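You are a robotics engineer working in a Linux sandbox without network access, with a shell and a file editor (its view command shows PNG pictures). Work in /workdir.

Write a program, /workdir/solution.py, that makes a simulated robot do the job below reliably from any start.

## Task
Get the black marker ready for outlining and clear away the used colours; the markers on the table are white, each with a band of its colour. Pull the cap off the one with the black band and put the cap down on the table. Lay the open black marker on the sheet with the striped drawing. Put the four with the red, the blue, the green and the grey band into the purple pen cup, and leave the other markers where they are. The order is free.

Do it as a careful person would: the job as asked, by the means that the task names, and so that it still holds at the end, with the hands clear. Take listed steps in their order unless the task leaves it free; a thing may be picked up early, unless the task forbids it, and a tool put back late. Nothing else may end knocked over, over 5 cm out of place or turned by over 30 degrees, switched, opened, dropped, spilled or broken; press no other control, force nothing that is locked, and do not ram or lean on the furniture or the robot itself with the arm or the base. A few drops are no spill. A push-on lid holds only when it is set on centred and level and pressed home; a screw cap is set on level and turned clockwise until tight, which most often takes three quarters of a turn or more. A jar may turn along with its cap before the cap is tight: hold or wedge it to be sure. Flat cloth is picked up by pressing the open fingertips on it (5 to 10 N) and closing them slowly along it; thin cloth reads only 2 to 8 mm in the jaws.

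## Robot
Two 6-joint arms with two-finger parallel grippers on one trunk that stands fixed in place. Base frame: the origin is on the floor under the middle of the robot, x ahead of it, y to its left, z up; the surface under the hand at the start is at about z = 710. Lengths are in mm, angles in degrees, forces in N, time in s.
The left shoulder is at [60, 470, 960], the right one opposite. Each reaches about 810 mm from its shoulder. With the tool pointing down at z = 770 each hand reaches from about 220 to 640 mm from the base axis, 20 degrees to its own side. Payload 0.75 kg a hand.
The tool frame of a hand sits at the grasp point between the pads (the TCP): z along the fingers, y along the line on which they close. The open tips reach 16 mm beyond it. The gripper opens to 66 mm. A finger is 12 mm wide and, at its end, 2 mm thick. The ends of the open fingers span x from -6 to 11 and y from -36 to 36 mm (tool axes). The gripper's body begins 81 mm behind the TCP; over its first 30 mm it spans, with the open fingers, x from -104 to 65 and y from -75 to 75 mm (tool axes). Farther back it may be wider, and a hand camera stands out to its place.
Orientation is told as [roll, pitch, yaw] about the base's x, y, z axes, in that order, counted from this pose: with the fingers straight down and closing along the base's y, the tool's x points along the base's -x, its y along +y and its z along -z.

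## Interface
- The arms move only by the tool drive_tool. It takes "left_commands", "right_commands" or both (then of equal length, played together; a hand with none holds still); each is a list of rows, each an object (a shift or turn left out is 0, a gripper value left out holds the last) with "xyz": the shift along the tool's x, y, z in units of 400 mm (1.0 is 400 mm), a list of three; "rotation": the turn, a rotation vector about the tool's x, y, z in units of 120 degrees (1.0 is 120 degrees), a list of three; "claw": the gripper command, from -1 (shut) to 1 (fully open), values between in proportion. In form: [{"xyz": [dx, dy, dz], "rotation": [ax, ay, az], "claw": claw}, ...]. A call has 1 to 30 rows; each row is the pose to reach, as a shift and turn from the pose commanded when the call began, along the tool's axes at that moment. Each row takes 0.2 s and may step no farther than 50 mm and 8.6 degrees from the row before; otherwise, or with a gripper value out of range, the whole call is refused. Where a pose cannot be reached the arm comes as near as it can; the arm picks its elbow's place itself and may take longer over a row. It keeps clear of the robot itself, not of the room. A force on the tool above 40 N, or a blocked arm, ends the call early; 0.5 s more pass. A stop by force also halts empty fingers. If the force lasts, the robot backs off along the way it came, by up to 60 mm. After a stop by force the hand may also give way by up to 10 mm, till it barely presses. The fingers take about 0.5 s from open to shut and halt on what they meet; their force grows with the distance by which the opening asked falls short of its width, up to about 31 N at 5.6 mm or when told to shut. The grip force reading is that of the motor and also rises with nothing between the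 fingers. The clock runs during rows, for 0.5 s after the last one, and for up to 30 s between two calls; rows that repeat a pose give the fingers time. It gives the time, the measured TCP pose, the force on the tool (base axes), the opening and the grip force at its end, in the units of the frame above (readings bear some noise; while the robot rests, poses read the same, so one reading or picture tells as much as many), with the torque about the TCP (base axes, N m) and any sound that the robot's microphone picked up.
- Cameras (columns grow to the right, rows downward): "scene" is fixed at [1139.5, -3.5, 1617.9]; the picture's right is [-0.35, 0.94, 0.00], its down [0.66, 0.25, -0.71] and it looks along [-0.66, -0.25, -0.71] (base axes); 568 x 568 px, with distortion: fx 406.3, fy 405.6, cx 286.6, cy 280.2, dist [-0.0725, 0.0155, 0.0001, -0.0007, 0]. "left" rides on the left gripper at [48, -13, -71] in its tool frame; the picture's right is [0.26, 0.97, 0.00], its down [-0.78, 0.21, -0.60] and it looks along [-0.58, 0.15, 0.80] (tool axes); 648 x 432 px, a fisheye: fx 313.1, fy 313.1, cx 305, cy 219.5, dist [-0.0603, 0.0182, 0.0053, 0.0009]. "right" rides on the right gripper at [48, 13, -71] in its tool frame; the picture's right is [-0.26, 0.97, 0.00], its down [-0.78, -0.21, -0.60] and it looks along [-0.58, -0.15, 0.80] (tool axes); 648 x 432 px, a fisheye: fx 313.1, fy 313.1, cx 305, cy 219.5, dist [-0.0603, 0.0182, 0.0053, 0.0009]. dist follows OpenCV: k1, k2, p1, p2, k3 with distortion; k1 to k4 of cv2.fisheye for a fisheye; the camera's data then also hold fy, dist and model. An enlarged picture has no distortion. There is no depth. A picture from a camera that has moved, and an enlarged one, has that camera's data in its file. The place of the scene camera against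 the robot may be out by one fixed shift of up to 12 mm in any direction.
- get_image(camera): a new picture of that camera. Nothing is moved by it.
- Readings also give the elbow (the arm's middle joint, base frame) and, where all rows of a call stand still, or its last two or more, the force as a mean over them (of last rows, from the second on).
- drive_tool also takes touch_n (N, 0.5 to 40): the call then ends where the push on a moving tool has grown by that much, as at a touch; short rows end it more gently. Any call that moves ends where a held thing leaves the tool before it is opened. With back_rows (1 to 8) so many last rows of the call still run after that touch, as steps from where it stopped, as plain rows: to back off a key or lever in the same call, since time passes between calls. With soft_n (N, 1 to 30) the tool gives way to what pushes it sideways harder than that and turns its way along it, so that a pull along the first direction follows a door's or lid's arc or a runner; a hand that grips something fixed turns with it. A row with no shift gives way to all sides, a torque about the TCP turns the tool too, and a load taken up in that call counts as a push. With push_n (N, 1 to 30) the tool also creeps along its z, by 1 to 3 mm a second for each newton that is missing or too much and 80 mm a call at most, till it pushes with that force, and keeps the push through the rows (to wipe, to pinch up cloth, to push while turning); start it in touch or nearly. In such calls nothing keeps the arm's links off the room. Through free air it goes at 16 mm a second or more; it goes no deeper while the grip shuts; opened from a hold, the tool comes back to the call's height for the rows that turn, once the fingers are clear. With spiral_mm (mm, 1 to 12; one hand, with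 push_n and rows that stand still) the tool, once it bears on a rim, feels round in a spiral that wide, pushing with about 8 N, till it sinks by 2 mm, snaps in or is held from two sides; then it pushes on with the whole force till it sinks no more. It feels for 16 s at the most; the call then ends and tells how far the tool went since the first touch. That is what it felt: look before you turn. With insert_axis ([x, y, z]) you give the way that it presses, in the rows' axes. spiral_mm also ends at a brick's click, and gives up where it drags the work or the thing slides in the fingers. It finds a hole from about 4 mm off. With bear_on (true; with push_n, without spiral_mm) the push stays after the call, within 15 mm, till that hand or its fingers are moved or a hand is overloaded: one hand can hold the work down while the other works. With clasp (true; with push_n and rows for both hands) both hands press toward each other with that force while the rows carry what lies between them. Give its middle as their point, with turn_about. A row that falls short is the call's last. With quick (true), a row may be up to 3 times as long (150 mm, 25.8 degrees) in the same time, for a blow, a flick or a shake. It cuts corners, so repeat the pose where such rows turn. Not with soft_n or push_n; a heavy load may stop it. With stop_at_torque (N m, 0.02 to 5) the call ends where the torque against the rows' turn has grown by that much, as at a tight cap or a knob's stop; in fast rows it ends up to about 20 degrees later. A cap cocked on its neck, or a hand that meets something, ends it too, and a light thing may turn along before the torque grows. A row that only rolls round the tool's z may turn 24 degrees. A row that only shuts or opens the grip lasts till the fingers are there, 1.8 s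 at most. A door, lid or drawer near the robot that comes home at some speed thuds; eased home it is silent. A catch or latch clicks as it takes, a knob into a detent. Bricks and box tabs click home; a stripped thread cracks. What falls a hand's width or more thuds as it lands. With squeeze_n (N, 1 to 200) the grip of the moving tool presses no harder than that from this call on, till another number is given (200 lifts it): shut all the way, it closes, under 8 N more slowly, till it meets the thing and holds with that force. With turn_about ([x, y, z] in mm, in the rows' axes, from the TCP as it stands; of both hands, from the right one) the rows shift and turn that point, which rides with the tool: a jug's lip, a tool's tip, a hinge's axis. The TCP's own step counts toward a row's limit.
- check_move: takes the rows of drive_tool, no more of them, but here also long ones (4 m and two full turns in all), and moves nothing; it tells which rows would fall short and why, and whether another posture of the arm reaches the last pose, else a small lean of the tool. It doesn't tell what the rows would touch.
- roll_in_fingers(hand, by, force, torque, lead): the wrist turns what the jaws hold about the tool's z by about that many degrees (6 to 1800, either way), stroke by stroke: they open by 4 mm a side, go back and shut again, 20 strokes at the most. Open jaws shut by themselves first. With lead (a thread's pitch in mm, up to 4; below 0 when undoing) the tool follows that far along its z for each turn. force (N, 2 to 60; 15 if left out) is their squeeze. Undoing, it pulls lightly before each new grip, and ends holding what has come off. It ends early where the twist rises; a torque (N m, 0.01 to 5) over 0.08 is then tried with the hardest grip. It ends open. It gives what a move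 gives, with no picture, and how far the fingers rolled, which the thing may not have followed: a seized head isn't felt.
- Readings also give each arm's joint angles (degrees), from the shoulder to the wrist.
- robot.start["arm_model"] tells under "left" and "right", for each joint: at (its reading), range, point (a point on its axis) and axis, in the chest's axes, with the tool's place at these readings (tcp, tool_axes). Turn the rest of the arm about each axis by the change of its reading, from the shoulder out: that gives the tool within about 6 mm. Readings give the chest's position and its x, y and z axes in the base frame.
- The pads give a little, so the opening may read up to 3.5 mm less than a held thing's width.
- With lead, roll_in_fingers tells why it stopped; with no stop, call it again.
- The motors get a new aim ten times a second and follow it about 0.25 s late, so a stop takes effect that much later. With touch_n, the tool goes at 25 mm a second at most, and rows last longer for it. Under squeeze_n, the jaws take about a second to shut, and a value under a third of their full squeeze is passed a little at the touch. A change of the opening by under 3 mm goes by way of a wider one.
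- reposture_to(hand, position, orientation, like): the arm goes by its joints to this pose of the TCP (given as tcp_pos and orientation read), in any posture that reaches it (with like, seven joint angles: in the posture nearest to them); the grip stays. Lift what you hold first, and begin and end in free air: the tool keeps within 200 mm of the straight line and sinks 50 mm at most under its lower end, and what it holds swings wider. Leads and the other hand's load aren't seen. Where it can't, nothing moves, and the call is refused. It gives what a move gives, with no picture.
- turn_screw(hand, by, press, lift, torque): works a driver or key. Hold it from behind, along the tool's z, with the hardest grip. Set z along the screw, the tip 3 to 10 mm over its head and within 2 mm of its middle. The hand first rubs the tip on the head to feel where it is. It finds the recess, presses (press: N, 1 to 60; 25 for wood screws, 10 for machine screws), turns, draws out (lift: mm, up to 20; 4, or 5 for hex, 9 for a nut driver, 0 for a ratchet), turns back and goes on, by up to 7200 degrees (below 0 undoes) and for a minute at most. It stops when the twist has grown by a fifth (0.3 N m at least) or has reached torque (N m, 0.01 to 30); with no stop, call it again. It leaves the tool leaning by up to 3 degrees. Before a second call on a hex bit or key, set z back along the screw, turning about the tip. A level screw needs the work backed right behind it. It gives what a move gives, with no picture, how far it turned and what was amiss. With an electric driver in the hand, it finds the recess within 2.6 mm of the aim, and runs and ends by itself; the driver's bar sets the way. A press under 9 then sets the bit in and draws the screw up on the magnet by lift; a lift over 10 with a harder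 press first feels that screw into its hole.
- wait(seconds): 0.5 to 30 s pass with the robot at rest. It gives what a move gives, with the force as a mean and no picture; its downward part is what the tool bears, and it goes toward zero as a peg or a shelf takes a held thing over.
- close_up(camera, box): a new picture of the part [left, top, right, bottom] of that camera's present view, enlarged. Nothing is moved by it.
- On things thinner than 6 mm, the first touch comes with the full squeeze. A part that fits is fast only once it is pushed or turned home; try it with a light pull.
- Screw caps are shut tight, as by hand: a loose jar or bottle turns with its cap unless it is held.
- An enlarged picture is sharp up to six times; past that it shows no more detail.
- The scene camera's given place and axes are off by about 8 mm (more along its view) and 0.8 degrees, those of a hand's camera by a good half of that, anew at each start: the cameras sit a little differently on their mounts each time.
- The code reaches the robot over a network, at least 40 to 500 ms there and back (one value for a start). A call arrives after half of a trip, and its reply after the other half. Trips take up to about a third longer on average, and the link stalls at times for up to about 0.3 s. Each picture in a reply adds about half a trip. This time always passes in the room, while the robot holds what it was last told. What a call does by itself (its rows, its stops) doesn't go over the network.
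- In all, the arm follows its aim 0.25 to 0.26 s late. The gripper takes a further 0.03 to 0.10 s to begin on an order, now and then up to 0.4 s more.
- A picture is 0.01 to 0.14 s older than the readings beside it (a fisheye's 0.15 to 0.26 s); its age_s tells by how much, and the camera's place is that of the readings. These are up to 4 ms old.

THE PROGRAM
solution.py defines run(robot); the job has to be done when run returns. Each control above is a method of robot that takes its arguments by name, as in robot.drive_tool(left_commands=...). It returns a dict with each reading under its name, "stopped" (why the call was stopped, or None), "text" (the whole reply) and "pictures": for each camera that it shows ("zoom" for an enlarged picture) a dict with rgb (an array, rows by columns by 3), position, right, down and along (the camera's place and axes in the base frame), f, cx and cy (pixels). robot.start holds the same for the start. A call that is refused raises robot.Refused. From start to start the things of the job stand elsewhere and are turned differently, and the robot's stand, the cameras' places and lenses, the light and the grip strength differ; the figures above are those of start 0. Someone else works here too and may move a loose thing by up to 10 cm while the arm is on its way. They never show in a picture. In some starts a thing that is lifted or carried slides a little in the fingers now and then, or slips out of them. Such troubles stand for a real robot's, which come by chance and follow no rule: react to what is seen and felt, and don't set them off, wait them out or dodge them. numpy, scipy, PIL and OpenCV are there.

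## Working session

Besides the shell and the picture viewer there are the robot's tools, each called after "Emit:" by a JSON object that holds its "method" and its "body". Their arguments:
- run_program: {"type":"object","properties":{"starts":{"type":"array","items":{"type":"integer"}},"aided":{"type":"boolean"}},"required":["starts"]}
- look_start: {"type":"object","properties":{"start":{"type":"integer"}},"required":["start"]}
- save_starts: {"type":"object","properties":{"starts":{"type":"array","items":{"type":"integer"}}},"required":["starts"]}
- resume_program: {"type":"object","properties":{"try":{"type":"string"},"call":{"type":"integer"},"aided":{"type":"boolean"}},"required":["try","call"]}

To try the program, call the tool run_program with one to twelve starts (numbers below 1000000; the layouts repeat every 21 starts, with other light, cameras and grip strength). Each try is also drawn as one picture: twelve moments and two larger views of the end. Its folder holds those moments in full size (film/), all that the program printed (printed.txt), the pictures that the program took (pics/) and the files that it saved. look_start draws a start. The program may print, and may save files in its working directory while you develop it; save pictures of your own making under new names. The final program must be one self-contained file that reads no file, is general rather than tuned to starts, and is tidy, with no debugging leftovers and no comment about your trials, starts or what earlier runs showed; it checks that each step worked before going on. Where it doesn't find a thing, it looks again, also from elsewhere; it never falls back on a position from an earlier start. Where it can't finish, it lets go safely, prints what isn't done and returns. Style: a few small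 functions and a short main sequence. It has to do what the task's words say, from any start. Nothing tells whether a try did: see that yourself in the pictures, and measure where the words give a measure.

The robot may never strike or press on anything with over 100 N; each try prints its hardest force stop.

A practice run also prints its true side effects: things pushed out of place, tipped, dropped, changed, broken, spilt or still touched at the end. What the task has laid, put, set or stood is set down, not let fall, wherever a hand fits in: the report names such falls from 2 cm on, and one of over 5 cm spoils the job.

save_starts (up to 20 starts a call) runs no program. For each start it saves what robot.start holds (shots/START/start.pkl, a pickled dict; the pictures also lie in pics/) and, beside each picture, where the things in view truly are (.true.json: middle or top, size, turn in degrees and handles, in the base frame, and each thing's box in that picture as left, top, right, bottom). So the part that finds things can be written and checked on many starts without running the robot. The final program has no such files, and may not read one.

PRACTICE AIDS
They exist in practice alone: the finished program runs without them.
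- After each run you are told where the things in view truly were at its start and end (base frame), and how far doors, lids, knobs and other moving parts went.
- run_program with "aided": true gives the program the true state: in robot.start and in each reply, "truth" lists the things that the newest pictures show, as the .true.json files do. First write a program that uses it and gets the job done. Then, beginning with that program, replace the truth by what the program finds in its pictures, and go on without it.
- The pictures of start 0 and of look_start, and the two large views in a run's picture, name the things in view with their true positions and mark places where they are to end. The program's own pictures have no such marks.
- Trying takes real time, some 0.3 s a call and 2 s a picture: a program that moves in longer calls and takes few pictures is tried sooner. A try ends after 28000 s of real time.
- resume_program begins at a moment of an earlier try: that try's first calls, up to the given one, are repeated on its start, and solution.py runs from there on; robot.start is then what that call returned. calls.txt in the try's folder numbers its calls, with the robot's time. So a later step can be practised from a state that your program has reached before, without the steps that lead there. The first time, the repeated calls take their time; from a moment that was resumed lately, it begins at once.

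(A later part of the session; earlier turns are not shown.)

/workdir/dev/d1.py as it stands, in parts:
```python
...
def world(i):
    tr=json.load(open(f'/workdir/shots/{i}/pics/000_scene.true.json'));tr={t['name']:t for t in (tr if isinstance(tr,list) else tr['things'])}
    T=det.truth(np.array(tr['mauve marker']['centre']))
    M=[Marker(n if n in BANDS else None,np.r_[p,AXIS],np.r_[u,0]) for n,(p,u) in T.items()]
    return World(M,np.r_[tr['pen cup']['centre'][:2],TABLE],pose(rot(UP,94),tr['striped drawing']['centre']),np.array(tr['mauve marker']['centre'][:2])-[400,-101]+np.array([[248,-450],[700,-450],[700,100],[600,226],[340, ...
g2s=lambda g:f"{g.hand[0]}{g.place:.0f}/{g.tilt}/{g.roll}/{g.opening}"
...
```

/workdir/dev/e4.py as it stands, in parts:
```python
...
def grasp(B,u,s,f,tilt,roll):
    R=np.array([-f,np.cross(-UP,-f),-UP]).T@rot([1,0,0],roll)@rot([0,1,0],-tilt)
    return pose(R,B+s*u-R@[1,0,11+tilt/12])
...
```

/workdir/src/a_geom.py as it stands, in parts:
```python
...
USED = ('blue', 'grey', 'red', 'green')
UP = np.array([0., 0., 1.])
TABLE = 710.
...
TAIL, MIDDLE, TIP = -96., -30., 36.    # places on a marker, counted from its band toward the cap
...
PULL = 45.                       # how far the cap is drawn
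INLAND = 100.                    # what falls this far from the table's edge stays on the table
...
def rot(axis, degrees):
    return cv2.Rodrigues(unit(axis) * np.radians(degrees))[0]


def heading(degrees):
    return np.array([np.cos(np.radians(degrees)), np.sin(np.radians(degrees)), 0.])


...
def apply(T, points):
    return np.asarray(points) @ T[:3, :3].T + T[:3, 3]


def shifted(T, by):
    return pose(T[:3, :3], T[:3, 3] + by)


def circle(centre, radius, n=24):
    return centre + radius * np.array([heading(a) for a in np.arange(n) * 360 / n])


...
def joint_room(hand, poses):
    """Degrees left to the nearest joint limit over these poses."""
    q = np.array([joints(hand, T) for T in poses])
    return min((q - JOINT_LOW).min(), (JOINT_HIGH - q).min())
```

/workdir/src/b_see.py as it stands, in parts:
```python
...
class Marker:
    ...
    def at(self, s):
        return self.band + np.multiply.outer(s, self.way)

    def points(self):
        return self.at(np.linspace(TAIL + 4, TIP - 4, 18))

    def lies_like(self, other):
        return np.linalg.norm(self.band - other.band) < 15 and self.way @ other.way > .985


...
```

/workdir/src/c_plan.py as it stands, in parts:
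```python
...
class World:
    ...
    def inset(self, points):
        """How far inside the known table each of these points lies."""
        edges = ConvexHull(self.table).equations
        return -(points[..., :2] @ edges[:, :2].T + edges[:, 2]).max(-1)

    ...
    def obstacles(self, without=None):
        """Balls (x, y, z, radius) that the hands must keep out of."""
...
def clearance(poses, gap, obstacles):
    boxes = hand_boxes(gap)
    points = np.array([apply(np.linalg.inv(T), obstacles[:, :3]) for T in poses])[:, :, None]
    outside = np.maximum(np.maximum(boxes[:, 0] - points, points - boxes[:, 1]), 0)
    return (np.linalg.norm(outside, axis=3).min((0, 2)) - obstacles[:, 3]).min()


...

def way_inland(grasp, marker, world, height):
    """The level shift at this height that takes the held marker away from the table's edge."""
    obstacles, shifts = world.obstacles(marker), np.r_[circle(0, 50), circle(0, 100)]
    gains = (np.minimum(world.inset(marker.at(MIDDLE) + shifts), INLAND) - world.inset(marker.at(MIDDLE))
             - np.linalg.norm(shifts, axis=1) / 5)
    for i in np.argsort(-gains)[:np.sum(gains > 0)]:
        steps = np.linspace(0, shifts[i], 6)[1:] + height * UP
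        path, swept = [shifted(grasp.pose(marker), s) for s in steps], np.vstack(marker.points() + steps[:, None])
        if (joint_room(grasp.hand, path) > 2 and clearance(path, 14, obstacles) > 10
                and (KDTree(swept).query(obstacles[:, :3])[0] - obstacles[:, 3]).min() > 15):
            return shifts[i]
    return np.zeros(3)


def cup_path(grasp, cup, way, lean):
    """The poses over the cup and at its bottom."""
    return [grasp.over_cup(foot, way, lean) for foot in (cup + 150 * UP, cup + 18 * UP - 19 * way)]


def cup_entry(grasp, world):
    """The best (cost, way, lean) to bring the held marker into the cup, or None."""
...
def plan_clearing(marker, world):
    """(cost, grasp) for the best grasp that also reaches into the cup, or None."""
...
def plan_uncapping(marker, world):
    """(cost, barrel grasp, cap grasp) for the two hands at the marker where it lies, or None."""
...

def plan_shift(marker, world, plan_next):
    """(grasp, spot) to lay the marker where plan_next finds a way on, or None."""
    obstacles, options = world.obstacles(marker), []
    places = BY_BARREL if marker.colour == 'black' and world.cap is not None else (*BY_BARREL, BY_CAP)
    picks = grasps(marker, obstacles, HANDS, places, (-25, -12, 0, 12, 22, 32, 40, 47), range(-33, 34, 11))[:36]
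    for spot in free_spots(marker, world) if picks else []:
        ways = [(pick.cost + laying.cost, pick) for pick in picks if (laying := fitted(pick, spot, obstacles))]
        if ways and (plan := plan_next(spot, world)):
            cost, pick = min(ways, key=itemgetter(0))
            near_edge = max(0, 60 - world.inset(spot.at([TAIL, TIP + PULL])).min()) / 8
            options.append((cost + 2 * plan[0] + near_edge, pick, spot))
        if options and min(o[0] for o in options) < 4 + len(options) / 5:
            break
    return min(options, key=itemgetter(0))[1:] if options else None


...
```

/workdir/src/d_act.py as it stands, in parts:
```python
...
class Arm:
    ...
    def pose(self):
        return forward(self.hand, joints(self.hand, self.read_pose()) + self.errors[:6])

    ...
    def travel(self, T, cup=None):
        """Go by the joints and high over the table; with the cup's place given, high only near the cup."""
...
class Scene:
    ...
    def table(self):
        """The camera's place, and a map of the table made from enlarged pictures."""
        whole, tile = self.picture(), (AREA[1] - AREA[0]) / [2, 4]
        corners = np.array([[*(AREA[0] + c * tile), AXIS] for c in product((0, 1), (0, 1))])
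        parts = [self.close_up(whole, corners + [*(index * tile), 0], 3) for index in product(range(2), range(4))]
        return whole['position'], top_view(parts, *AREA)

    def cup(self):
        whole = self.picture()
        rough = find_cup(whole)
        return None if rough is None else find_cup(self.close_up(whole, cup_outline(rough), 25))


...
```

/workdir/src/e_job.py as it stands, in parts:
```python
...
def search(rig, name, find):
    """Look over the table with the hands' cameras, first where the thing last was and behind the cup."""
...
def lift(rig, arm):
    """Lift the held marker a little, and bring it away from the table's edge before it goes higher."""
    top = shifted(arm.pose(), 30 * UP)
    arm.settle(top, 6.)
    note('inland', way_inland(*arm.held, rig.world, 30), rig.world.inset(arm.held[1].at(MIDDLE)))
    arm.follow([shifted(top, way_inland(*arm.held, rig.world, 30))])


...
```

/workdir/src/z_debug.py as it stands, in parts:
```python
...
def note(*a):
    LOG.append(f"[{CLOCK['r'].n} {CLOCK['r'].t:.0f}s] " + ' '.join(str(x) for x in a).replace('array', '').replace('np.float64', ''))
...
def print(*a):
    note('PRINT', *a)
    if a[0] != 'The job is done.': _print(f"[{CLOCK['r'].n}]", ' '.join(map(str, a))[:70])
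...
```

View /workdir/runs/020_start106/film.png

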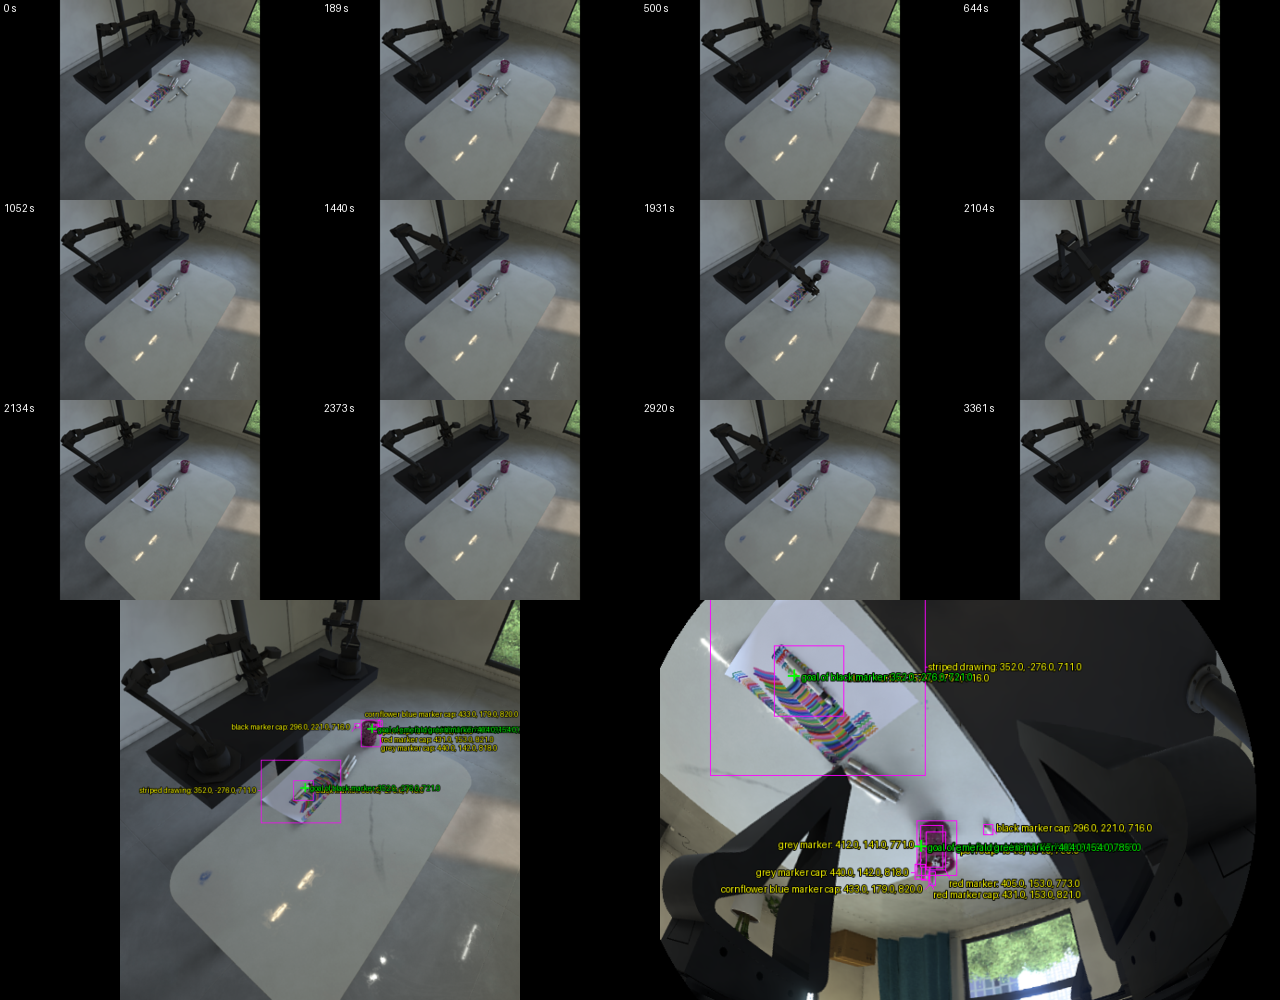

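```bash
cd /workdir && cat dev/d1.py | head -40; cat dev/c1.py | head -20; python3 - <<'E'
import cv2,numpy as np
R='/workdir/runs/020_start108/pics/'
ims=[]
for n in (571,637,704,775,845,912,979,1047,1116,1186,1255,1324,1395,1491):
    im=cv2.imread(R+f'{n}_scene.png')[200:400,220:420]; im=cv2.resize(im,(330,330),interpolation=cv2.INTER_CUBIC); cv2.putText(im,str(n),(5,20),0,.6,(0,255,255),2); ims.append(im)
ims.append(ims[0]*0)
cv2.imwrite('/tmp/o.png',np.vstack([np.hstack(ims[i:i+5]) for i in (0,5,10)]))
E
```

```text
import pickle,json,time,sys
exec(''.join(open(f'/workdir/src/{n}.py').read() for n in('a_geom','b_see','c_plan')))
import det
from multiprocessing import Pool
np.set_printoptions(suppress=True,precision=0,linewidth=160)
def world(i):
    tr=json.load(open(f'/workdir/shots/{i}/pics/000_scene.true.json'));tr={t['name']:t for t in (tr if isinstance(tr,list) else tr['things'])}
    T=det.truth(np.array(tr['mauve marker']['centre']))
    M=[Marker(n if n in BANDS else None,np.r_[p,AXIS],np.r_[u,0]) for n,(p,u) in T.items()]
    return World(M,np.r_[tr['pen cup']['centre'][:2],TABLE],pose(rot(UP,94),tr['striped drawing']['centre']),np.array(tr['mauve marker']['centre'][:2])-[400,-101]+np.array([[248,-450],[700,-450],[700,100],[600,226],[340,226],[305,248],[270,195],[248,130],[237,-79]]))
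g2s=lambda g:f"{g.hand[0]}{g.place:.0f}/{g.tilt}/{g.roll}/{g.opening}"
def job(i):
    w=world(i);out=f'{i} cup {w.cup[:2]}';t0=time.time()
    for c in USED:
        m=next(m for m in w.markers if m.colour==c);p=plan_clearing(m,w)
        if p: out+=f' |{c[:3]} {g2s(p[1])} c{p[0]:.0f} L{len(look_poses(p[1],m,w))}'+(f' in{w.inset(m.at(MIDDLE)):.0f}>{w.inset(m.at(MIDDLE)+way_inland(p[1],m,w,30)):.0f}' if c in('red','green') else '')
        else:
            s=plan_shift(m,w,plan_clearing);out+=f' |{c[:3]} '+('NONE' if not s else f'SHIFT {g2s(s[0])} {s[1].band[:2]}')
        w.markers=[x for x in w.markers if x is not m]
    m=next(m for m in w.markers if m.colour=='black');s=plan_shift(m,w,plan_uncapping)
    if s:
        w.markers=[x for x in w.markers if x is not m];u=plan_uncapping(s[1],w);l=sheet_spot(u[1],s[1],w)
        out+=f' |blk {g2s(s[0])} {s[1].band[:2]} c{u[0]:.0f} {g2s(u[1])} {g2s(u[2])} L{len(look_poses(u[1],s[1],w))}{len(look_poses(u[2],s[1],w))} {l is not None}'
    else: out+=' |black NONE'
    return out+f' {time.time()-t0:.0f}s'
if __name__=='__main__':
    for o in Pool(2).imap(job,range(21)): print(o)
import pickle,json,time,sys
exec(open('/workdir/src/a_geom.py').read()+open('/workdir/src/b_see.py').read())
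np.set_printoptions(suppress=True,precision=0,linewidth=160)
if __name__=='__main__':
  low,high=np.array([190,-560]),np.array([720,420]);tiles=[]
  for i in range(21):
    s=pickle.load(open(f'/workdir/shots/{i}/start.pkl','rb'));c=s['pictures']['scene']
    tr=json.load(open(f'/workdir/shots/{i}/pics/000_scene.true.json'));tr={t['name']:t for t in (tr if isinstance(tr,list) else tr['things'])}
    cup=find_cup(c,low,high);v=top_view([c],low,high);sh=find_sheet(v,low)
    print(i,'cup',None if cup is None else cup-tr['pen cup']['centre']+[0,0,49],'sheet',None if sh is None else (sh[:3,3]-tr['striped drawing']['centre'],sh[:2,0]*100))
    im=np.uint8(np.clip(np.exp(v[...,:3])-8,0,255)).copy()
    if sh is not None: cv2.polylines(im,[np.int32(apply(sh,[[148,105,0],[-148,105,0],[-148,-105,0],[148,-105,0]])[:,:2]-low)],True,(255,255,0),2)
    if cup is not None: cv2.circle(im,tuple(np.int32(cup[:2]-low)),33,(0,255,0),2)
    tiles.append(cv2.resize(im,None,fx=.38,fy=.38,interpolation=cv2.INTER_AREA))
  cv2.imwrite('/tmp/o.png',np.vstack([np.hstack(tiles[k:k+7]) for k in (0,7,14)])[...,::-1])
```

View /tmp/o.png

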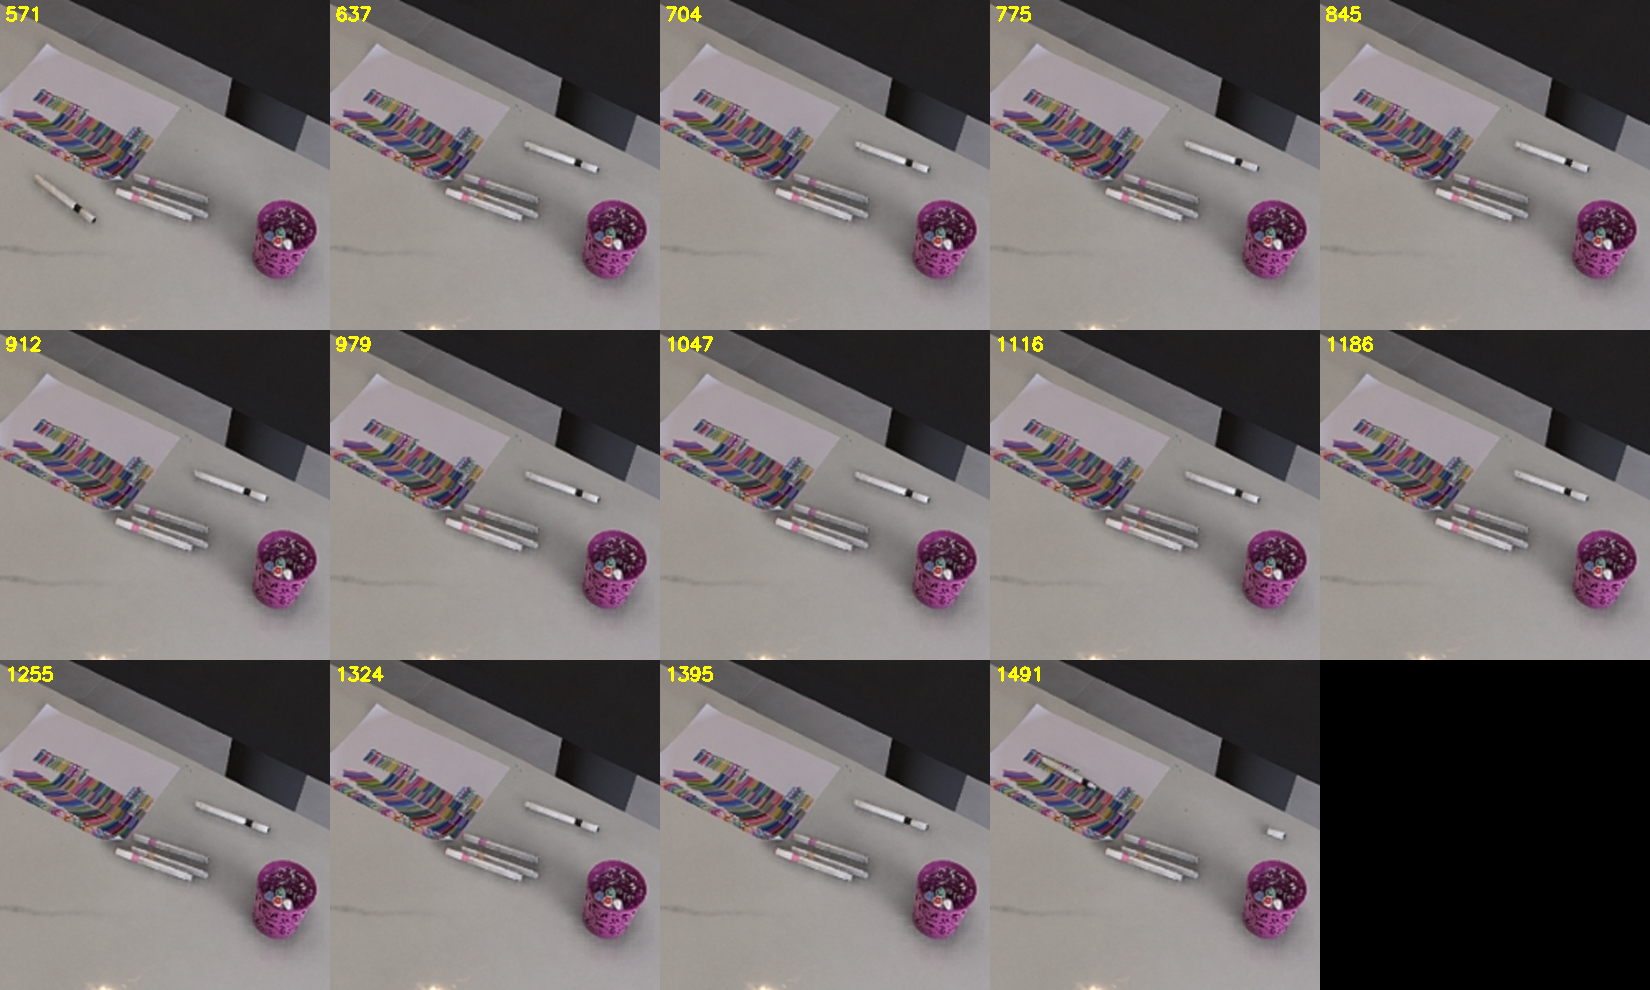

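```bash
cd /workdir/dev && cat > k1.py <<'E'
from d1 import *
np.set_printoptions(suppress=True,precision=1,linewidth=160)
def desc(g,m,ob):
    T=g.pose(m);path=[shifted(T,h*UP) for h in (0,30,65,100)]
    return f"{g2s(g)} room {joint_room(g.hand,path[::2]):.1f} free {clearance(path,g.opening,ob):.1f}"
def job(i):
    rng=np.random.default_rng(i);w=world(i);w.markers=[m for m in w.markers if m.colour in(None,'black')]
    err=np.array([12.,0,0]) if i==3 else rng.normal(0,4,3)*[1,1,0]+[5,2,0]
    w.markers=[replace(m,band=m.band+err) for m in w.markers];w.cup=w.cup+err;w.sheet=shifted(w.sheet,err+[4,5,0]);w.table=w.table+err[:2]
    m=next(m for m in w.markers if m.colour=='black');t=time.time();s=plan_shift(m,w,plan_uncapping);t=time.time()-t
    if not s: return f'{i} NONE'
    u=plan_uncapping(s[1],w);ob=w.obstacles(m)
    ok=np.mean([plan_uncapping(Marker('black',s[1].band+rng.normal(0,2.5,3)*[1,1,0],rot(UP,rng.normal(0,3))@s[1].way),w) is not None for _ in range(12)])
    return f"{i} cup {w.cup[:2]} spot {s[1].band[:2]} {np.degrees(np.arctan2(s[1].way[1],s[1].way[0])):.0f} in{w.inset(s[1].at(MIDDLE)):.0f} c{u[0]:.1f} | {desc(u[1],s[1],ob)} | {desc(u[2],s[1],ob)} ok {ok:.2f} {t:.0f}s"
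if __name__=='__main__':
    for o in Pool(2).imap(job,range(21)): print(o)
E
time python3 k1.py; nproc
```

```text
0 cup [423.5 109.5] spot [315. 125.] 80 in58 c2.3 | r-76/22/0/36 room 15.5 free 30.6 | l21/40/0/36 room 22.1 free 9.5 ok 1.00 7s
1 cup [408.4 159.3] spot [290. 175.] 80 in32 c1.7 | r-76/22/0/36 room 12.1 free 18.1 | l21/40/0/36 room 12.0 free 14.2 ok 1.00 31s
2 cup [348.8  46.9] spot [490. 100.] 80 in168 c2.6 | r-76/40/0/36 room 7.8 free 9.5 | l21/22/0/36 room 13.8 free 54.9 ok 1.00 32s
3 cup [423. 197.] spot [290.  75.] 100 in45 c2.9 | r-76/22/0/36 room 17.9 free 56.8 | l21/40/0/36 room 6.5 free 18.7 ok 0.75 28s
4 cup [394.4 177.3] spot [290. 200.] 80 in38 c2.6 | r-76/32/0/36 room 8.7 free 13.7 | l21/40/0/36 room 9.1 free 15.3 ok 1.00 26s
5 cup [442.8 119.7] spot [365. -50.] 120 in91 c3.5 | r-76/40/0/36 room 16.9 free 2.6 | l21/22/0/36 room 14.9 free 21.2 ok 1.00 24s
6 cup [403.2 112.1] spot [290. -50.] 100 in49 c1.7 | r-76/40/0/36 room 20.5 free 61.5 | l21/22/0/36 room 11.1 free 24.8 ok 1.00 28s
7 cup [405.  183.2] spot [290. 200.] 80 in35 c2.6 | r-76/32/0/36 room 8.7 free 13.7 | l21/40/0/36 room 9.1 free 13.2 ok 0.83 28s
8 cup [431.  139.7] spot [315.   0.] 100 in85 c2.5 | r-76/40/0/36 room 19.5 free 27.8 | l21/22/0/36 room 7.7 free 13.5 ok 0.17 4s
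9 cup [399.8  97. ] spot [290. 125.] 80 in40 c1.7 | r-76/22/0/36 room 13.2 free 17.1 | l21/40/0/36 room 18.9 free 21.8 ok 1.00 7s
10 cup [430.6  97.1] spot [315. 100.] 100 in77 c1.9 | r-76/22/0/36 room 17.1 free 15.7 | l21/40/0/36 room 9.4 free 27.7 ok 1.00 3s
11 cup [411.1 134.4] spot [315. 150.] 80 in60 c3.5 | r-76/22/0/36 room 14.3 free 20.5 | l21/40/0/36 room 20.8 free 5.0 ok 0.92 8s
12 cup [453.  155.2] spot [340.   0.] 100 in103 c1.7 | r-76/40/0/36 room 21.3 free 13.6 | l21/22/0/36 room 10.4 free 17.2 ok 0.67 1s
13 cup [419.3 105.7] spot [315. 125.] 80 in53 c1.7 | r-76/22/0/36 room 15.5 free 26.3 | l21/40/0/36 room 22.1 free 12.6 ok 1.00 4s
14 cup [395.8  78.1] spot [290. 100.] 80 in32 c1.8 | r-76/22/0/36 room 9.7 free 17.3 | l21/40/0/36 room 20.0 free 15.3 ok 1.00 31s
15 cup [444.3 171.3] spot [340.   0.] 100 in109 c2.3 | r-76/40/0/36 room 21.3 free 7.5 | l21/22/0/36 room 10.4 free 14.8 ok 0.75 3s
16 cup [280.6  87.5] spot [490.   0.] 100 in207 c2.0 | r-76/32/0/36 room 8.0 free 12.4 | l21/32/0/36 room 10.7 free 18.1 ok 1.00 5s
17 cup [425.4 121.4] spot [315. -50.] 100 in74 c1.7 | r-76/40/0/36 room 21.6 free 40.0 | l21/22/0/36 room 13.5 free 31.0 ok 0.75 7s
18 cup [435.3 110.5] spot [315. 100.] 100 in74 c1.9 | r-76/22/0/36 room 17.1 free 18.7 | l21/40/0/36 room 9.4 free 27.0 ok 1.00 3s
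19 cup [308.5  93. ] spot [490.   0.] 100 in208 c2.2 | r-76/32/0/36 room 8.0 free 11.3 | l21/32/0/36 room 10.7 free 16.8 ok 1.00 3s
20 cup [426.6 131.8] spot [315. 150.] 80 in62 c1.7 | r-76/22/0/36 room 14.3 free 32.8 | l21/40/0/36 room 20.8 free 12.9 ok 1.00 7s
2
real	2m32.732s
user	4m57.189s
sys	0m0.466s
```

```bash
cd /workdir/dev && cat > k2.py <<'E'
from d1 import *
from h4 import table
exec(open('/workdir/src/d_act.py').read())
np.set_printoptions(suppress=True,precision=0,linewidth=200)
class Fake(Arm):
    def __init__(s,hand,T): s.hand,s.T,s.errors,s.held,s.log=hand,T,np.zeros(12),None,[]
    def pose(s): return s.T
    def read(s,n): return 12
    def follow(s,path): s.log+=list(path); s.T=path[-1]
    def settle(s,T,within=0): s.follow([T])
def carry(i,c,show=False):
    w=world(i);off=w.table[0]-[248,-450];w.table=table(off)
    w.markers=[m for m in w.markers if m.colour not in USED[:USED.index(c)]]
    m=next(m for m in w.markers if m.colour==c);p=plan_clearing(m,w)
    if not p: return f'{c} shift'
    g=p[1];a=Fake(g.hand,g.pose(m));a.held=(g,m);rel=apply(np.linalg.inv(g.pose(m)),m.at([TAIL,MIDDLE,TIP]))
    top=shifted(a.T,30*UP);a.follow([top,shifted(top,way_inland(g,m,w,30))]);e=cup_entry(g,w);a.travel(cup_path(g,w.cup,*e[1:])[0],w.cup)
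    P=np.array([apply(T,rel) for T in a.log]);ins=w.inset(P[:,1])
    if show:
        for q,n in zip(P,ins): print(q[0],q[2],round(n))
    return f'{c} {g2s(g)} way {e[1][:2]*10} inset {ins[:3]} min(high) {ins[2:].min():.0f} at z {P[2:,1,2][ins[2:].argmin()]-TABLE:.0f} n{len(P)} cupinset {w.inset(w.cup):.0f}'
if __name__=='__main__':
    print(carry(1,'green',True))
    for i in range(21): print(i,carry(i,'green'),'|',carry(i,'red'))
E
python3 k2.py
```

```text
[310. 171. 746.] [305. 302. 746.] 36
[335. 127. 746.] [330. 259. 746.] 86
[335. 127. 867.] [330. 259. 867.] 86
[328. 129. 862.] [332. 260. 868.] 83
[321. 131. 860.] [334. 261. 872.] 80
[315. 133. 859.] [337. 262. 878.] 78
[311. 137. 859.] [340. 263. 884.] 76
[307. 140. 859.] [344. 263. 890.] 75
[305. 144. 859.] [349. 263. 897.] 74
[304. 149. 859.] [354. 262. 904.] 74
[304. 153. 858.] [360. 261. 910.] 73
[305. 157. 858.] [365. 259. 917.] 73
[308. 161. 858.] [372. 257. 923.] 73
[311. 165. 858.] [378. 253. 930.] 74
[315. 169. 858.] [384. 249. 936.] 74
[321. 171. 857.] [391. 245. 942.] 75
[327. 174. 857.] [397. 239. 948.] 76
[334. 175. 857.] [404. 233. 953.] 79
[341. 176. 857.] [410. 226. 958.] 82
[349. 176. 857.] [415. 218. 963.] 86
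[358. 175. 857.] [420. 209. 968.] 91
[367. 173. 857.] [425. 199. 972.] 96
[376. 170. 856.] [429. 189. 976.] 103
[385. 165. 856.] [432. 178. 979.] 111
[393. 160. 856.] [435. 166. 981.] 119
[402. 154. 860.] [436. 154. 988.] 128
[402. 154. 860.] [436. 154. 988.] 128
green l21/22/0/36 way [10.  0.] inset [36. 86. 86.] min(high) 73 at z 181 n27 cupinset 128
0 green l21/32/0/36 way [10.  0.] inset [36. 86. 86.] min(high) 79 at z 162 n32 cupinset 124 | red r21/12/0/36 way [9. 5.] inset [ 56. 104. 104.] min(high) 104 at z 157 n34 cupinset 124
1 green l21/22/0/36 way [10.  0.] inset [36. 86. 86.] min(high) 73 at z 181 n27 cupinset 128 | red l21/12/0/36 way [10.  0.] inset [56. 56. 56.] min(high) 56 at z 157 n44 cupinset 128
2 green l21/32/0/36 way [10.  0.] inset [ 36. 117. 117.] min(high) 59 at z 191 n29 cupinset 51 | red r-76/22/0/36 way [ 0. 10.] inset [ 56. 104. 104.] min(high) 51 at z 214 n28 cupinset 51
3 green l21/22/0/36 way [10.  0.] inset [36. 86. 86.] min(high) 68 at z 185 n27 cupinset 135 | red l21/12/0/36 way [10.  0.] inset [56. 99. 99.] min(high) 99 at z 157 n49 cupinset 135
4 green l21/22/0/36 way [10.  0.] inset [36. 77. 77.] min(high) 67 at z 165 n28 cupinset 150 | red shift
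5 green l21/22/0/36 way [10.  0.] inset [36. 77. 77.] min(high) 72 at z 162 n26 cupinset 110 | red r-76/22/0/36 way [9. 5.] inset [ 56. 106. 106.] min(high) 106 at z 144 n44 cupinset 110
6 green l21/32/0/36 way [10.  0.] inset [36. 77. 77.] min(high) 63 at z 164 n32 cupinset 130 | red r21/12/0/36 way [9. 5.] inset [ 56. 104. 104.] min(high) 104 at z 157 n37 cupinset 130
7 green l21/22/0/36 way [10.  0.] inset [36. 86. 86.] min(high) 73 at z 174 n28 cupinset 152 | red l21/12/12/36 way [10.  0.] inset [56. 56. 56.] min(high) 56 at z 159 n47 cupinset 152
8 green l21/22/0/36 way [10.  0.] inset [ 36. 116. 116.] min(high) 108 at z 191 n26 cupinset 139 | red l21/12/0/36 way [10.  0.] inset [56. 56. 56.] min(high) 56 at z 157 n42 cupinset 139
9 green l21/22/0/36 way [10.  0.] inset [36. 86. 86.] min(high) 83 at z 159 n31 cupinset 156 | red shift
10 green l21/22/0/36 way [10.  0.] inset [ 36. 116. 116.] min(high) 112 at z 157 n29 cupinset 184 | red shift
11 green l21/22/0/36 way [10.  0.] inset [36. 86. 86.] min(high) 81 at z 163 n29 cupinset 155 | red r21/12/12/36 way [9. 5.] inset [56. 91. 91.] min(high) 91 at z 157 n31 cupinset 155
12 green l21/22/0/36 way [10.  0.] inset [ 36. 117. 117.] min(high) 95 at z 187 n25 cupinset 133 | red l21/12/0/36 way [10.  0.] inset [56. 56. 56.] min(high) 56 at z 154 n42 cupinset 133
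13 green l21/22/0/36 way [10.  0.] inset [36. 86. 86.] min(high) 83 at z 160 n30 cupinset 165 | red shift
14 green l21/32/0/36 way [10.  0.] inset [36. 77. 77.] min(high) 63 at z 165 n34 cupinset 146 | red r21/12/12/36 way [10.  3.] inset [56. 91. 91.] min(high) 91 at z 157 n35 cupinset 146
15 green l21/22/0/36 way [10.  0.] inset [36. 86. 86.] min(high) 67 at z 188 n26 cupinset 109 | red l21/22/-12/36 way [10.  0.] inset [ 56. 104. 104.] min(high) 104 at z 152 n44 cupinset 109
16 green l21/32/0/36 way [10.  0.] inset [ 36. 117. 117.] min(high) 43 at z 189 n32 cupinset 36 | red r21/12/12/36 way [ 0. 10.] inset [ 56. 104. 104.] min(high) 36 at z 214 n71 cupinset 36
17 green l21/32/0/36 way [10.  0.] inset [36. 86. 86.] min(high) 78 at z 163 n31 cupinset 114 | red r21/12/0/36 way [9. 5.] inset [ 56. 106. 106.] min(high) 106 at z 157 n34 cupinset 114
18 green l21/22/0/36 way [10.  0.] inset [ 36. 116. 116.] min(high) 112 at z 158 n28 cupinset 169 | red r21/12/12/36 way [9. 5.] inset [56. 91. 91.] min(high) 91 at z 159 n31 cupinset 169
19 green l21/32/0/36 way [7. 7.] inset [ 36. 117. 117.] min(high) 55 at z 184 n45 cupinset 63 | red shift
20 green l21/22/0/36 way [10.  0.] inset [ 36. 116. 116.] min(high) 110 at z 161 n27 cupinset 157 | red l21/12/0/36 way [10.  0.] inset [56. 56. 56.] min(high) 56 at z 157 n41 cupinset 157
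```

```bash
cd /workdir && python3 - <<'E'
import glob,re,numpy as np
for f in sorted(glob.glob('runs/0*/notes.txt')):
    L=open(f).read().split('\n')
    for i,l in enumerate(L):
        if 'slipped out' in l:
            col=[x for x in L[:i] if '] sight ' in x][-1].split()[3]
            g=[x for x in L[:i] if '] grip ' in x][-1]
            st=[x for x in L[max(0,i-2):i] if 'STOPPED' in x]
            hand='left' if 'left' in l else 'right'
            def pos(w):
                m=re.search(r"\('%s', \(\[([^\]]*)\]"%col,w); return m and np.array(m.group(1).replace(',',' ').split(),float)
            b=[x for x in L[:i] if '] world ' in x][-1]; a=next((x for x in L[i:] if '] world ' in x),'')
            print(f.split('/')[1],col,hand,'grip',g.split(']')[0],'slip',l.split(']')[0],'from',pos(b),'to',pos(a),st and st[0][95:135])
E
```

```text
011_start19 green left grip [1476 2387s slip [1478 2391s from [296.2 261.5] to None pose is now the  [306.4, 274.1, 876.6] [
012_start0 green left grip [417 545s slip [418 546s from None to None []
012_start19 red left grip [405 528s slip [407 532s from [491.4  -0.5] to [444.2  23.3] se is now the  [468.9, 74.7, 884.7] [-8.
012_start4 black right grip [525 810s slip [527 813s from [ 529.3 -100.2] to [ 518.5 -105.4] ose is now the [136.4, 256.8, 1080.5] [-
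014_start29 black right grip [516 786s slip [519 790s from [ 519.8 -153. ] to [ 518.  -155.7] ose is now the [135.4, 252.5, 1080.8] [-
014_start35 grey right grip [245 421s slip [249 426s from [514.4 -63.8] to [ 521.3 -103.1] ose is now the [139.5, 253.5, 1078.8] [0
015_start31 black right grip [718 1127s slip [731 1156s from [312.   97.2] to [356.6  79.4] []
015_start31 black right grip [1035 1643s slip [1036 1644s from [ 475.4 -376.1] to [ 487.7 -387.2] []
015_start45 blue left grip [194 356s slip [198 362s from [518.1 -19. ] to [503.7 -21.8] se is now the  [479.6, 1.2, 872.8] [-10.
015_start45 black right grip [874 1302s slip [887 1331s from [317.5 100.3] to [369.2  99.8] []
015_start58 black right grip [658 1076s slip [671 1103s from [490.6  -2.5] to [471.   -3.6] []
016_start0 black right grip [317 516s slip [328 538s from None to None ose is now the [140.5, 250.7, 1081.3] [-
016_start45 black right grip [559 885s slip [560 886s from [ 418.9 -247.9] to [ 418.  -244.7] []
019_start2 black right grip [589 776s slip [592 780s from [ 472.6 -220.2] to [ 441.4 -232.9] pose is now th [137.9, 244.8, 1081.8] [0
```

```bash
cd /workdir && cp -r src src_bak_020 && python3 - <<'E'
def sub(f,a,b):
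    s=open(f).read(); assert s.count(a)==1,(f,a,s.count(a)); open(f,'w').write(s.replace(a,b))
s=open('src/c_plan.py').read()
i,j=s.index('def way_inland'),s.index('def cup_path')
s=s[:i]+'''def way_inland(grasp, marker, world):
    """The shift, first up and then level, that takes the held marker low and away from the table's edge."""
    obstacles = world.obstacles(marker)
    shifts = np.vstack([30 * UP, *(circle(height * UP, far) for height, far in product((30, 65), (40, 80, 120)))])
    inset = world.inset(marker.at([grasp.place, MIDDLE]) + shifts[:, None]).min(1)
    gains = np.minimum(inset, INLAND) - np.linalg.norm(shifts, axis=1) / 5 - shifts[:, 2] / 5
    for i in np.argsort(-gains)[:np.sum(gains > gains[0])]:
        steps = np.linspace(shifts[i] * UP, shifts[i], 7)[1:]
        path, swept = [shifted(grasp.pose(marker), s) for s in steps], np.vstack(marker.points() + steps[:, None])
        if (joint_room(grasp.hand, path) > 2 and clearance(path, 14, obstacles) > 10
                and (KDTree(swept).query(obstacles[:, :3])[0] - obstacles[:, 3]).min() > 15):
            return shifts[i]
    return shifts[0]


'''+s[j:]
open('src/c_plan.py','w').write(s)
sub('src/e_job.py','''    top = shifted(arm.pose(), 30 * UP)
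    arm.settle(top, 6.)
    note('inland', way_inland(*arm.held, rig.world, 30), rig.world.inset(arm.held[1].at(MIDDLE)))
    arm.follow([shifted(top, way_inland(*arm.held, rig.world, 30))])
''','''    start, way = arm.pose(), way_inland(*arm.held, rig.world)
    note('inland', way, rig.world.inset(arm.held[1].at(MIDDLE)))
    arm.settle(shifted(start, way * UP), 6.)
    arm.follow([shifted(start, way)])
''')
sub('src/c_plan.py','''def plan_shift(marker, world, plan_next):''','''def astray(spot):
    """How a marker may come to lie that is laid at this spot."""
    return [replace(spot, band=spot.band + 5 * heading(a), way=rot(UP, turn) @ spot.way)
            for a, turn in ((45, 5), (135, -5), (225, 5), (315, -5))]


def plan_shift(marker, world, plan_next):''')
sub('src/c_plan.py','''        if ways and (plan := plan_next(spot, world)):
            cost, pick = min(ways, key=itemgetter(0))
            near_edge = max(0, 60 - world.inset(spot.at([TAIL, TIP + PULL])).min()) / 8
            options.append((cost + 2 * plan[0] + near_edge, pick, spot))
''','''        if ways and not spot.lies_like(marker) and (plan := plan_next(spot, world)):
            cost, pick = min(ways, key=itemgetter(0))
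            near_edge = max(0, 80 - world.inset(spot.at([TAIL, TIP + PULL])).min()) / 8
            narrow = 4 * sum(plan_next(near, world) is None for near in astray(spot))
            options.append((cost + 2 * plan[0] + near_edge + narrow, pick, spot))
''')
sub('dev/k2.py',"top=shifted(a.T,30*UP);a.follow([top,shifted(top,way_inland(g,m,w,30))])","way=way_inland(g,m,w);a.follow([shifted(a.T,way*UP),shifted(a.T,way)])")
sub('dev/k2.py',"m.at([TAIL,MIDDLE,TIP])","m.at([TAIL,g.place,TIP])")
sub('dev/k2.py',"way {e[1][:2]*10}","way {way}")
sub('dev/d1.py',"way_inland(p[1],m,w,30)","way_inland(p[1],m,w)")
E
cd dev; python3 k2.py | tail -49; time python3 k1.py
```

```text
[310. 171. 746.] [305. 302. 746.] -10
[331.  93. 746.] [326. 225. 746.] 68
[331.  93. 867.] [326. 225. 867.] 68
[323.  96. 862.] [328. 227. 868.] 67
[317.  99. 860.] [330. 229. 872.] 66
[311. 102. 859.] [334. 231. 878.] 64
[307. 107. 859.] [338. 233. 884.] 63
[304. 111. 859.] [342. 234. 891.] 62
[302. 116. 859.] [347. 234. 898.] 62
[301. 122. 859.] [352. 234. 904.] 61
[302. 127. 858.] [358. 234. 911.] 61
[303. 133. 858.] [364. 233. 918.] 61
[306. 138. 858.] [371. 231. 925.] 62
[310. 143. 858.] [378. 229. 932.] 63
[315. 148. 858.] [384. 226. 938.] 65
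[321. 152. 857.] [391. 222. 945.] 68
[328. 155. 857.] [398. 218. 951.] 72
[336. 158. 857.] [404. 212. 956.] 76
[344. 161. 857.] [410. 206. 962.] 81
[353. 162. 857.] [416. 199. 967.] 87
[363. 162. 857.] [421. 192. 971.] 94
[373. 162. 856.] [426. 183. 975.] 101
[382. 160. 856.] [430. 174. 979.] 110
[392. 158. 856.] [434. 164. 981.] 119
[402. 154. 860.] [436. 154. 988.] 128
[402. 154. 860.] [436. 154. 988.] 128
green l21/22/0/36 way [ 21. -77.  30.] inset [-10.  68.  68.] min(high) 61 at z 195 n26 cupinset 128
0 green l21/32/0/36 way [ 21. -77.  30.] inset [-10.  68.  68.] min(high) 68 at z 158 n31 cupinset 124 | red r21/12/0/36 way [40.  0. 30.] inset [104. 144. 144.] min(high) 109 at z 263 n34 cupinset 124
1 green l21/22/0/36 way [ 21. -77.  30.] inset [-10.  68.  68.] min(high) 61 at z 195 n26 cupinset 128 | red l21/12/0/36 way [40.  0. 65.] inset [104. 144. 144.] min(high) 128 at z 263 n50 cupinset 128
2 green l21/32/0/36 way [ 85. -85.  30.] inset [-10.  80.  80.] min(high) 80 at z 158 n28 cupinset 51 | red r-76/22/0/36 way [104. -60.  30.] inset [ 12. 115. 115.] min(high) 51 at z 258 n28 cupinset 51
3 green l21/22/0/36 way [ 21. -77.  30.] inset [-10.  68.  68.] min(high) 56 at z 200 n25 cupinset 135 | red l21/12/0/36 way [ 35. -20.  30.] inset [104. 139. 139.] min(high) 135 at z 261 n48 cupinset 135
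4 green l21/22/0/36 way [ 21. -77.  30.] inset [-10.  68.  68.] min(high) 63 at z 185 n26 cupinset 150 | red shift
5 green l21/22/0/36 way [ 10. -39.  30.] inset [-10.  29.  29.] min(high) 28 at z 170 n27 cupinset 110 | red r-76/22/0/36 way [120.   0.  30.] inset [ 12. 132. 132.] min(high) 105 at z 262 n42 cupinset 110
6 green l21/32/0/36 way [ 21. -77.  30.] inset [-10.  68.  68.] min(high) 68 at z 158 n31 cupinset 130 | red r21/12/0/36 way [ 69. -40.  30.] inset [104. 173. 173.] min(high) 114 at z 263 n36 cupinset 130
7 green l21/22/0/36 way [ 21. -77.  30.] inset [-10.  68.  68.] min(high) 62 at z 185 n26 cupinset 152 | red l21/12/12/36 way [40.  0. 65.] inset [104. 144. 144.] min(high) 144 at z 159 n53 cupinset 152
8 green l21/22/0/36 way [ 21. -77.  30.] inset [-10.  68.  68.] min(high) 66 at z 185 n28 cupinset 139 | red l21/12/0/36 way [40.  0. 65.] inset [104. 144. 144.] min(high) 139 at z 260 n48 cupinset 139
9 green l21/22/0/36 way [ 21. -77.  30.] inset [-10.  68.  68.] min(high) 68 at z 157 n30 cupinset 156 | red shift
10 green l21/22/0/36 way [  31. -116.   30.] inset [-10.  95.  95.] min(high) 95 at z 157 n29 cupinset 184 | red shift
11 green l21/22/0/36 way [ 21. -77.  30.] inset [-10.  68.  68.] min(high) 68 at z 157 n28 cupinset 155 | red r21/12/12/36 way [ 57. -57.  30.] inset [104. 161. 161.] min(high) 140 at z 263 n32 cupinset 155
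12 green l21/22/0/36 way [  31. -116.   65.] inset [-10.  95.  95.] min(high) 92 at z 206 n26 cupinset 133 | red l21/12/0/36 way [40.  0. 30.] inset [104. 144. 144.] min(high) 133 at z 260 n47 cupinset 133
13 green l21/22/0/36 way [ 21. -77.  30.] inset [-10.  68.  68.] min(high) 68 at z 157 n29 cupinset 165 | red shift
14 green l21/32/0/36 way [ -0. -80.  30.] inset [-10.  56.  56.] min(high) 56 at z 158 n33 cupinset 146 | red r21/12/12/36 way [ 57. -57.  30.] inset [104. 161. 161.] min(high) 144 at z 263 n36 cupinset 146
15 green l21/22/0/36 way [  31. -116.   65.] inset [-10.  95.  95.] min(high) 79 at z 219 n24 cupinset 109 | red l21/22/-12/36 way [ 39. -10.  30.] inset [104. 143. 143.] min(high) 109 at z 263 n42 cupinset 109
16 green l21/32/0/36 way [  60. -104.   30.] inset [-10.  99.  99.] min(high) 66 at z 263 n31 cupinset 36 | red r21/12/12/36 way [40.  0. 30.] inset [104. 144. 144.] min(high) 32 at z 262 n72 cupinset 36
17 green l21/32/0/36 way [ 21. -77.  30.] inset [-10.  68.  68.] min(high) 68 at z 158 n30 cupinset 114 | red r21/12/0/36 way [40.  0. 30.] inset [104. 144. 144.] min(high) 99 at z 263 n32 cupinset 114
18 green l21/22/0/36 way [  60. -104.   30.] inset [-10.  99.  99.] min(high) 95 at z 181 n27 cupinset 169 | red r21/12/12/36 way [ 57. -57.  30.] inset [104. 161. 161.] min(high) 154 at z 263 n32 cupinset 169
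19 green l21/32/0/36 way [ 85. -85.  30.] inset [-10.  80.  80.] min(high) 80 at z 158 n43 cupinset 63 | red shift
20 green l21/22/0/36 way [ 21. -77.  30.] inset [-10.  68.  68.] min(high) 68 at z 157 n29 cupinset 157 | red l21/12/0/36 way [40.  0. 65.] inset [104. 144. 144.] min(high) 144 at z 157 n47 cupinset 157
0 cup [423.5 109.5] spot [315. 125.] 80 in58 c2.3 | r-76/22/0/36 room 15.5 free 30.6 | l21/40/0/36 room 22.1 free 9.5 ok 1.00 34s
1 cup [408.4 159.3] spot [315. 200.] 80 in56 c1.3 | r-76/32/0/36 room 10.0 free 17.8 | l21/32/0/36 room 17.8 free 12.8 ok 1.00 29s
2 cup [348.8  46.9] spot [490. 100.] 80 in168 c2.6 | r-76/40/0/36 room 7.8 free 9.5 | l21/22/0/36 room 13.8 free 54.9 ok 1.00 35s
3 cup [423. 197.] spot [290.  50.] 100 in46 c3.6 | r-76/22/0/36 room 15.7 free 57.2 | l21/40/0/36 room 4.4 free 22.0 ok 1.00 28s
4 cup [394.4 177.3] spot [290. 200.] 80 in38 c2.6 | r-76/32/0/36 room 8.7 free 13.7 | l21/40/0/36 room 9.1 free 15.3 ok 1.00 28s
5 cup [442.8 119.7] spot [365. -50.] 120 in91 c3.5 | r-76/40/0/36 room 16.9 free 2.6 | l21/22/0/36 room 14.9 free 21.2 ok 1.00 24s
6 cup [403.2 112.1] spot [315. 150.] 80 in53 c2.0 | r-76/22/0/36 room 14.3 free 8.9 | l21/40/0/36 room 20.8 free 12.0 ok 1.00 30s
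7 cup [405.  183.2] spot [315. 225.] 80 in59 c3.1 | r-76/32/0/36 room 5.3 free 14.6 | l21/32/0/36 room 18.2 free 11.3 ok 1.00 25s
8 cup [431.  139.7] spot [315. 175.] 80 in65 c1.7 | r-76/22/0/36 room 10.1 free 26.5 | l21/40/0/36 room 17.6 free 30.5 ok 1.00 15s
9 cup [399.8  97. ] spot [290. 125.] 80 in40 c1.7 | r-76/22/0/36 room 13.2 free 17.1 | l21/40/0/36 room 18.9 free 21.8 ok 1.00 15s
10 cup [430.6  97.1] spot [340. 125.] 80 in90 c3.2 | r-76/22/0/36 room 16.1 free 14.2 | l21/40/0/36 room 23.3 free 6.1 ok 1.00 6s
11 cup [411.1 134.4] spot [315. 175.] 80 in59 c1.7 | r-76/22/0/36 room 10.1 free 12.6 | l21/40/0/36 room 17.6 free 18.5 ok 1.00 10s
12 cup [453.  155.2] spot [315. 100.] 100 in73 c1.9 | r-76/22/0/36 room 17.1 free 20.3 | l21/40/0/36 room 9.4 free 19.7 ok 1.00 7s
13 cup [419.3 105.7] spot [315. 125.] 80 in53 c1.7 | r-76/22/0/36 room 15.5 free 26.3 | l21/40/0/36 room 22.1 free 12.6 ok 1.00 8s
14 cup [395.8  78.1] spot [515.  50.] 80 in198 c4.1 | r-76/32/0/36 room 8.9 free 13.5 | l21/40/0/36 room 4.3 free 14.6 ok 1.00 27s
15 cup [444.3 171.3] spot [315.   0.] 100 in84 c2.5 | r-76/40/0/36 room 19.5 free 29.2 | l21/22/0/36 room 7.7 free 35.7 ok 1.00 10s
16 cup [280.6  87.5] spot [490.   0.] 100 in207 c2.0 | r-76/32/0/36 room 8.0 free 12.4 | l21/32/0/36 room 10.7 free 18.1 ok 1.00 7s
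17 cup [425.4 121.4] spot [290. -50.] 100 in49 c1.7 | r-76/40/0/36 room 20.5 free 61.5 | l21/22/0/36 room 11.1 free 26.7 ok 1.00 27s
18 cup [435.3 110.5] spot [340. 125.] 80 in88 c3.8 | r-76/22/0/36 room 16.1 free 20.2 | l21/40/0/36 room 23.3 free 3.8 ok 1.00 7s
19 cup [308.5  93. ] spot [490.   0.] 100 in208 c2.2 | r-76/32/0/36 room 8.0 free 11.3 | l21/32/0/36 room 10.7 free 16.8 ok 1.00 5s
20 cup [426.6 131.8] spot [315. 175.] 80 in60 c1.7 | r-76/22/0/36 room 10.1 free 17.6 | l21/40/0/36 room 17.6 free 31.4 ok 1.00 11s
real	3m22.781s
user	6m39.732s
sys	0m0.470s
```

```bash
cd /workdir && python3 clean.py && python3 -c "import solution" && rm -rf __pycache__ && cp solution.py solution_021.py
```

```text
unused ['_', '__init__', 'run']
undefined ['trouble']
long [] 1140
```

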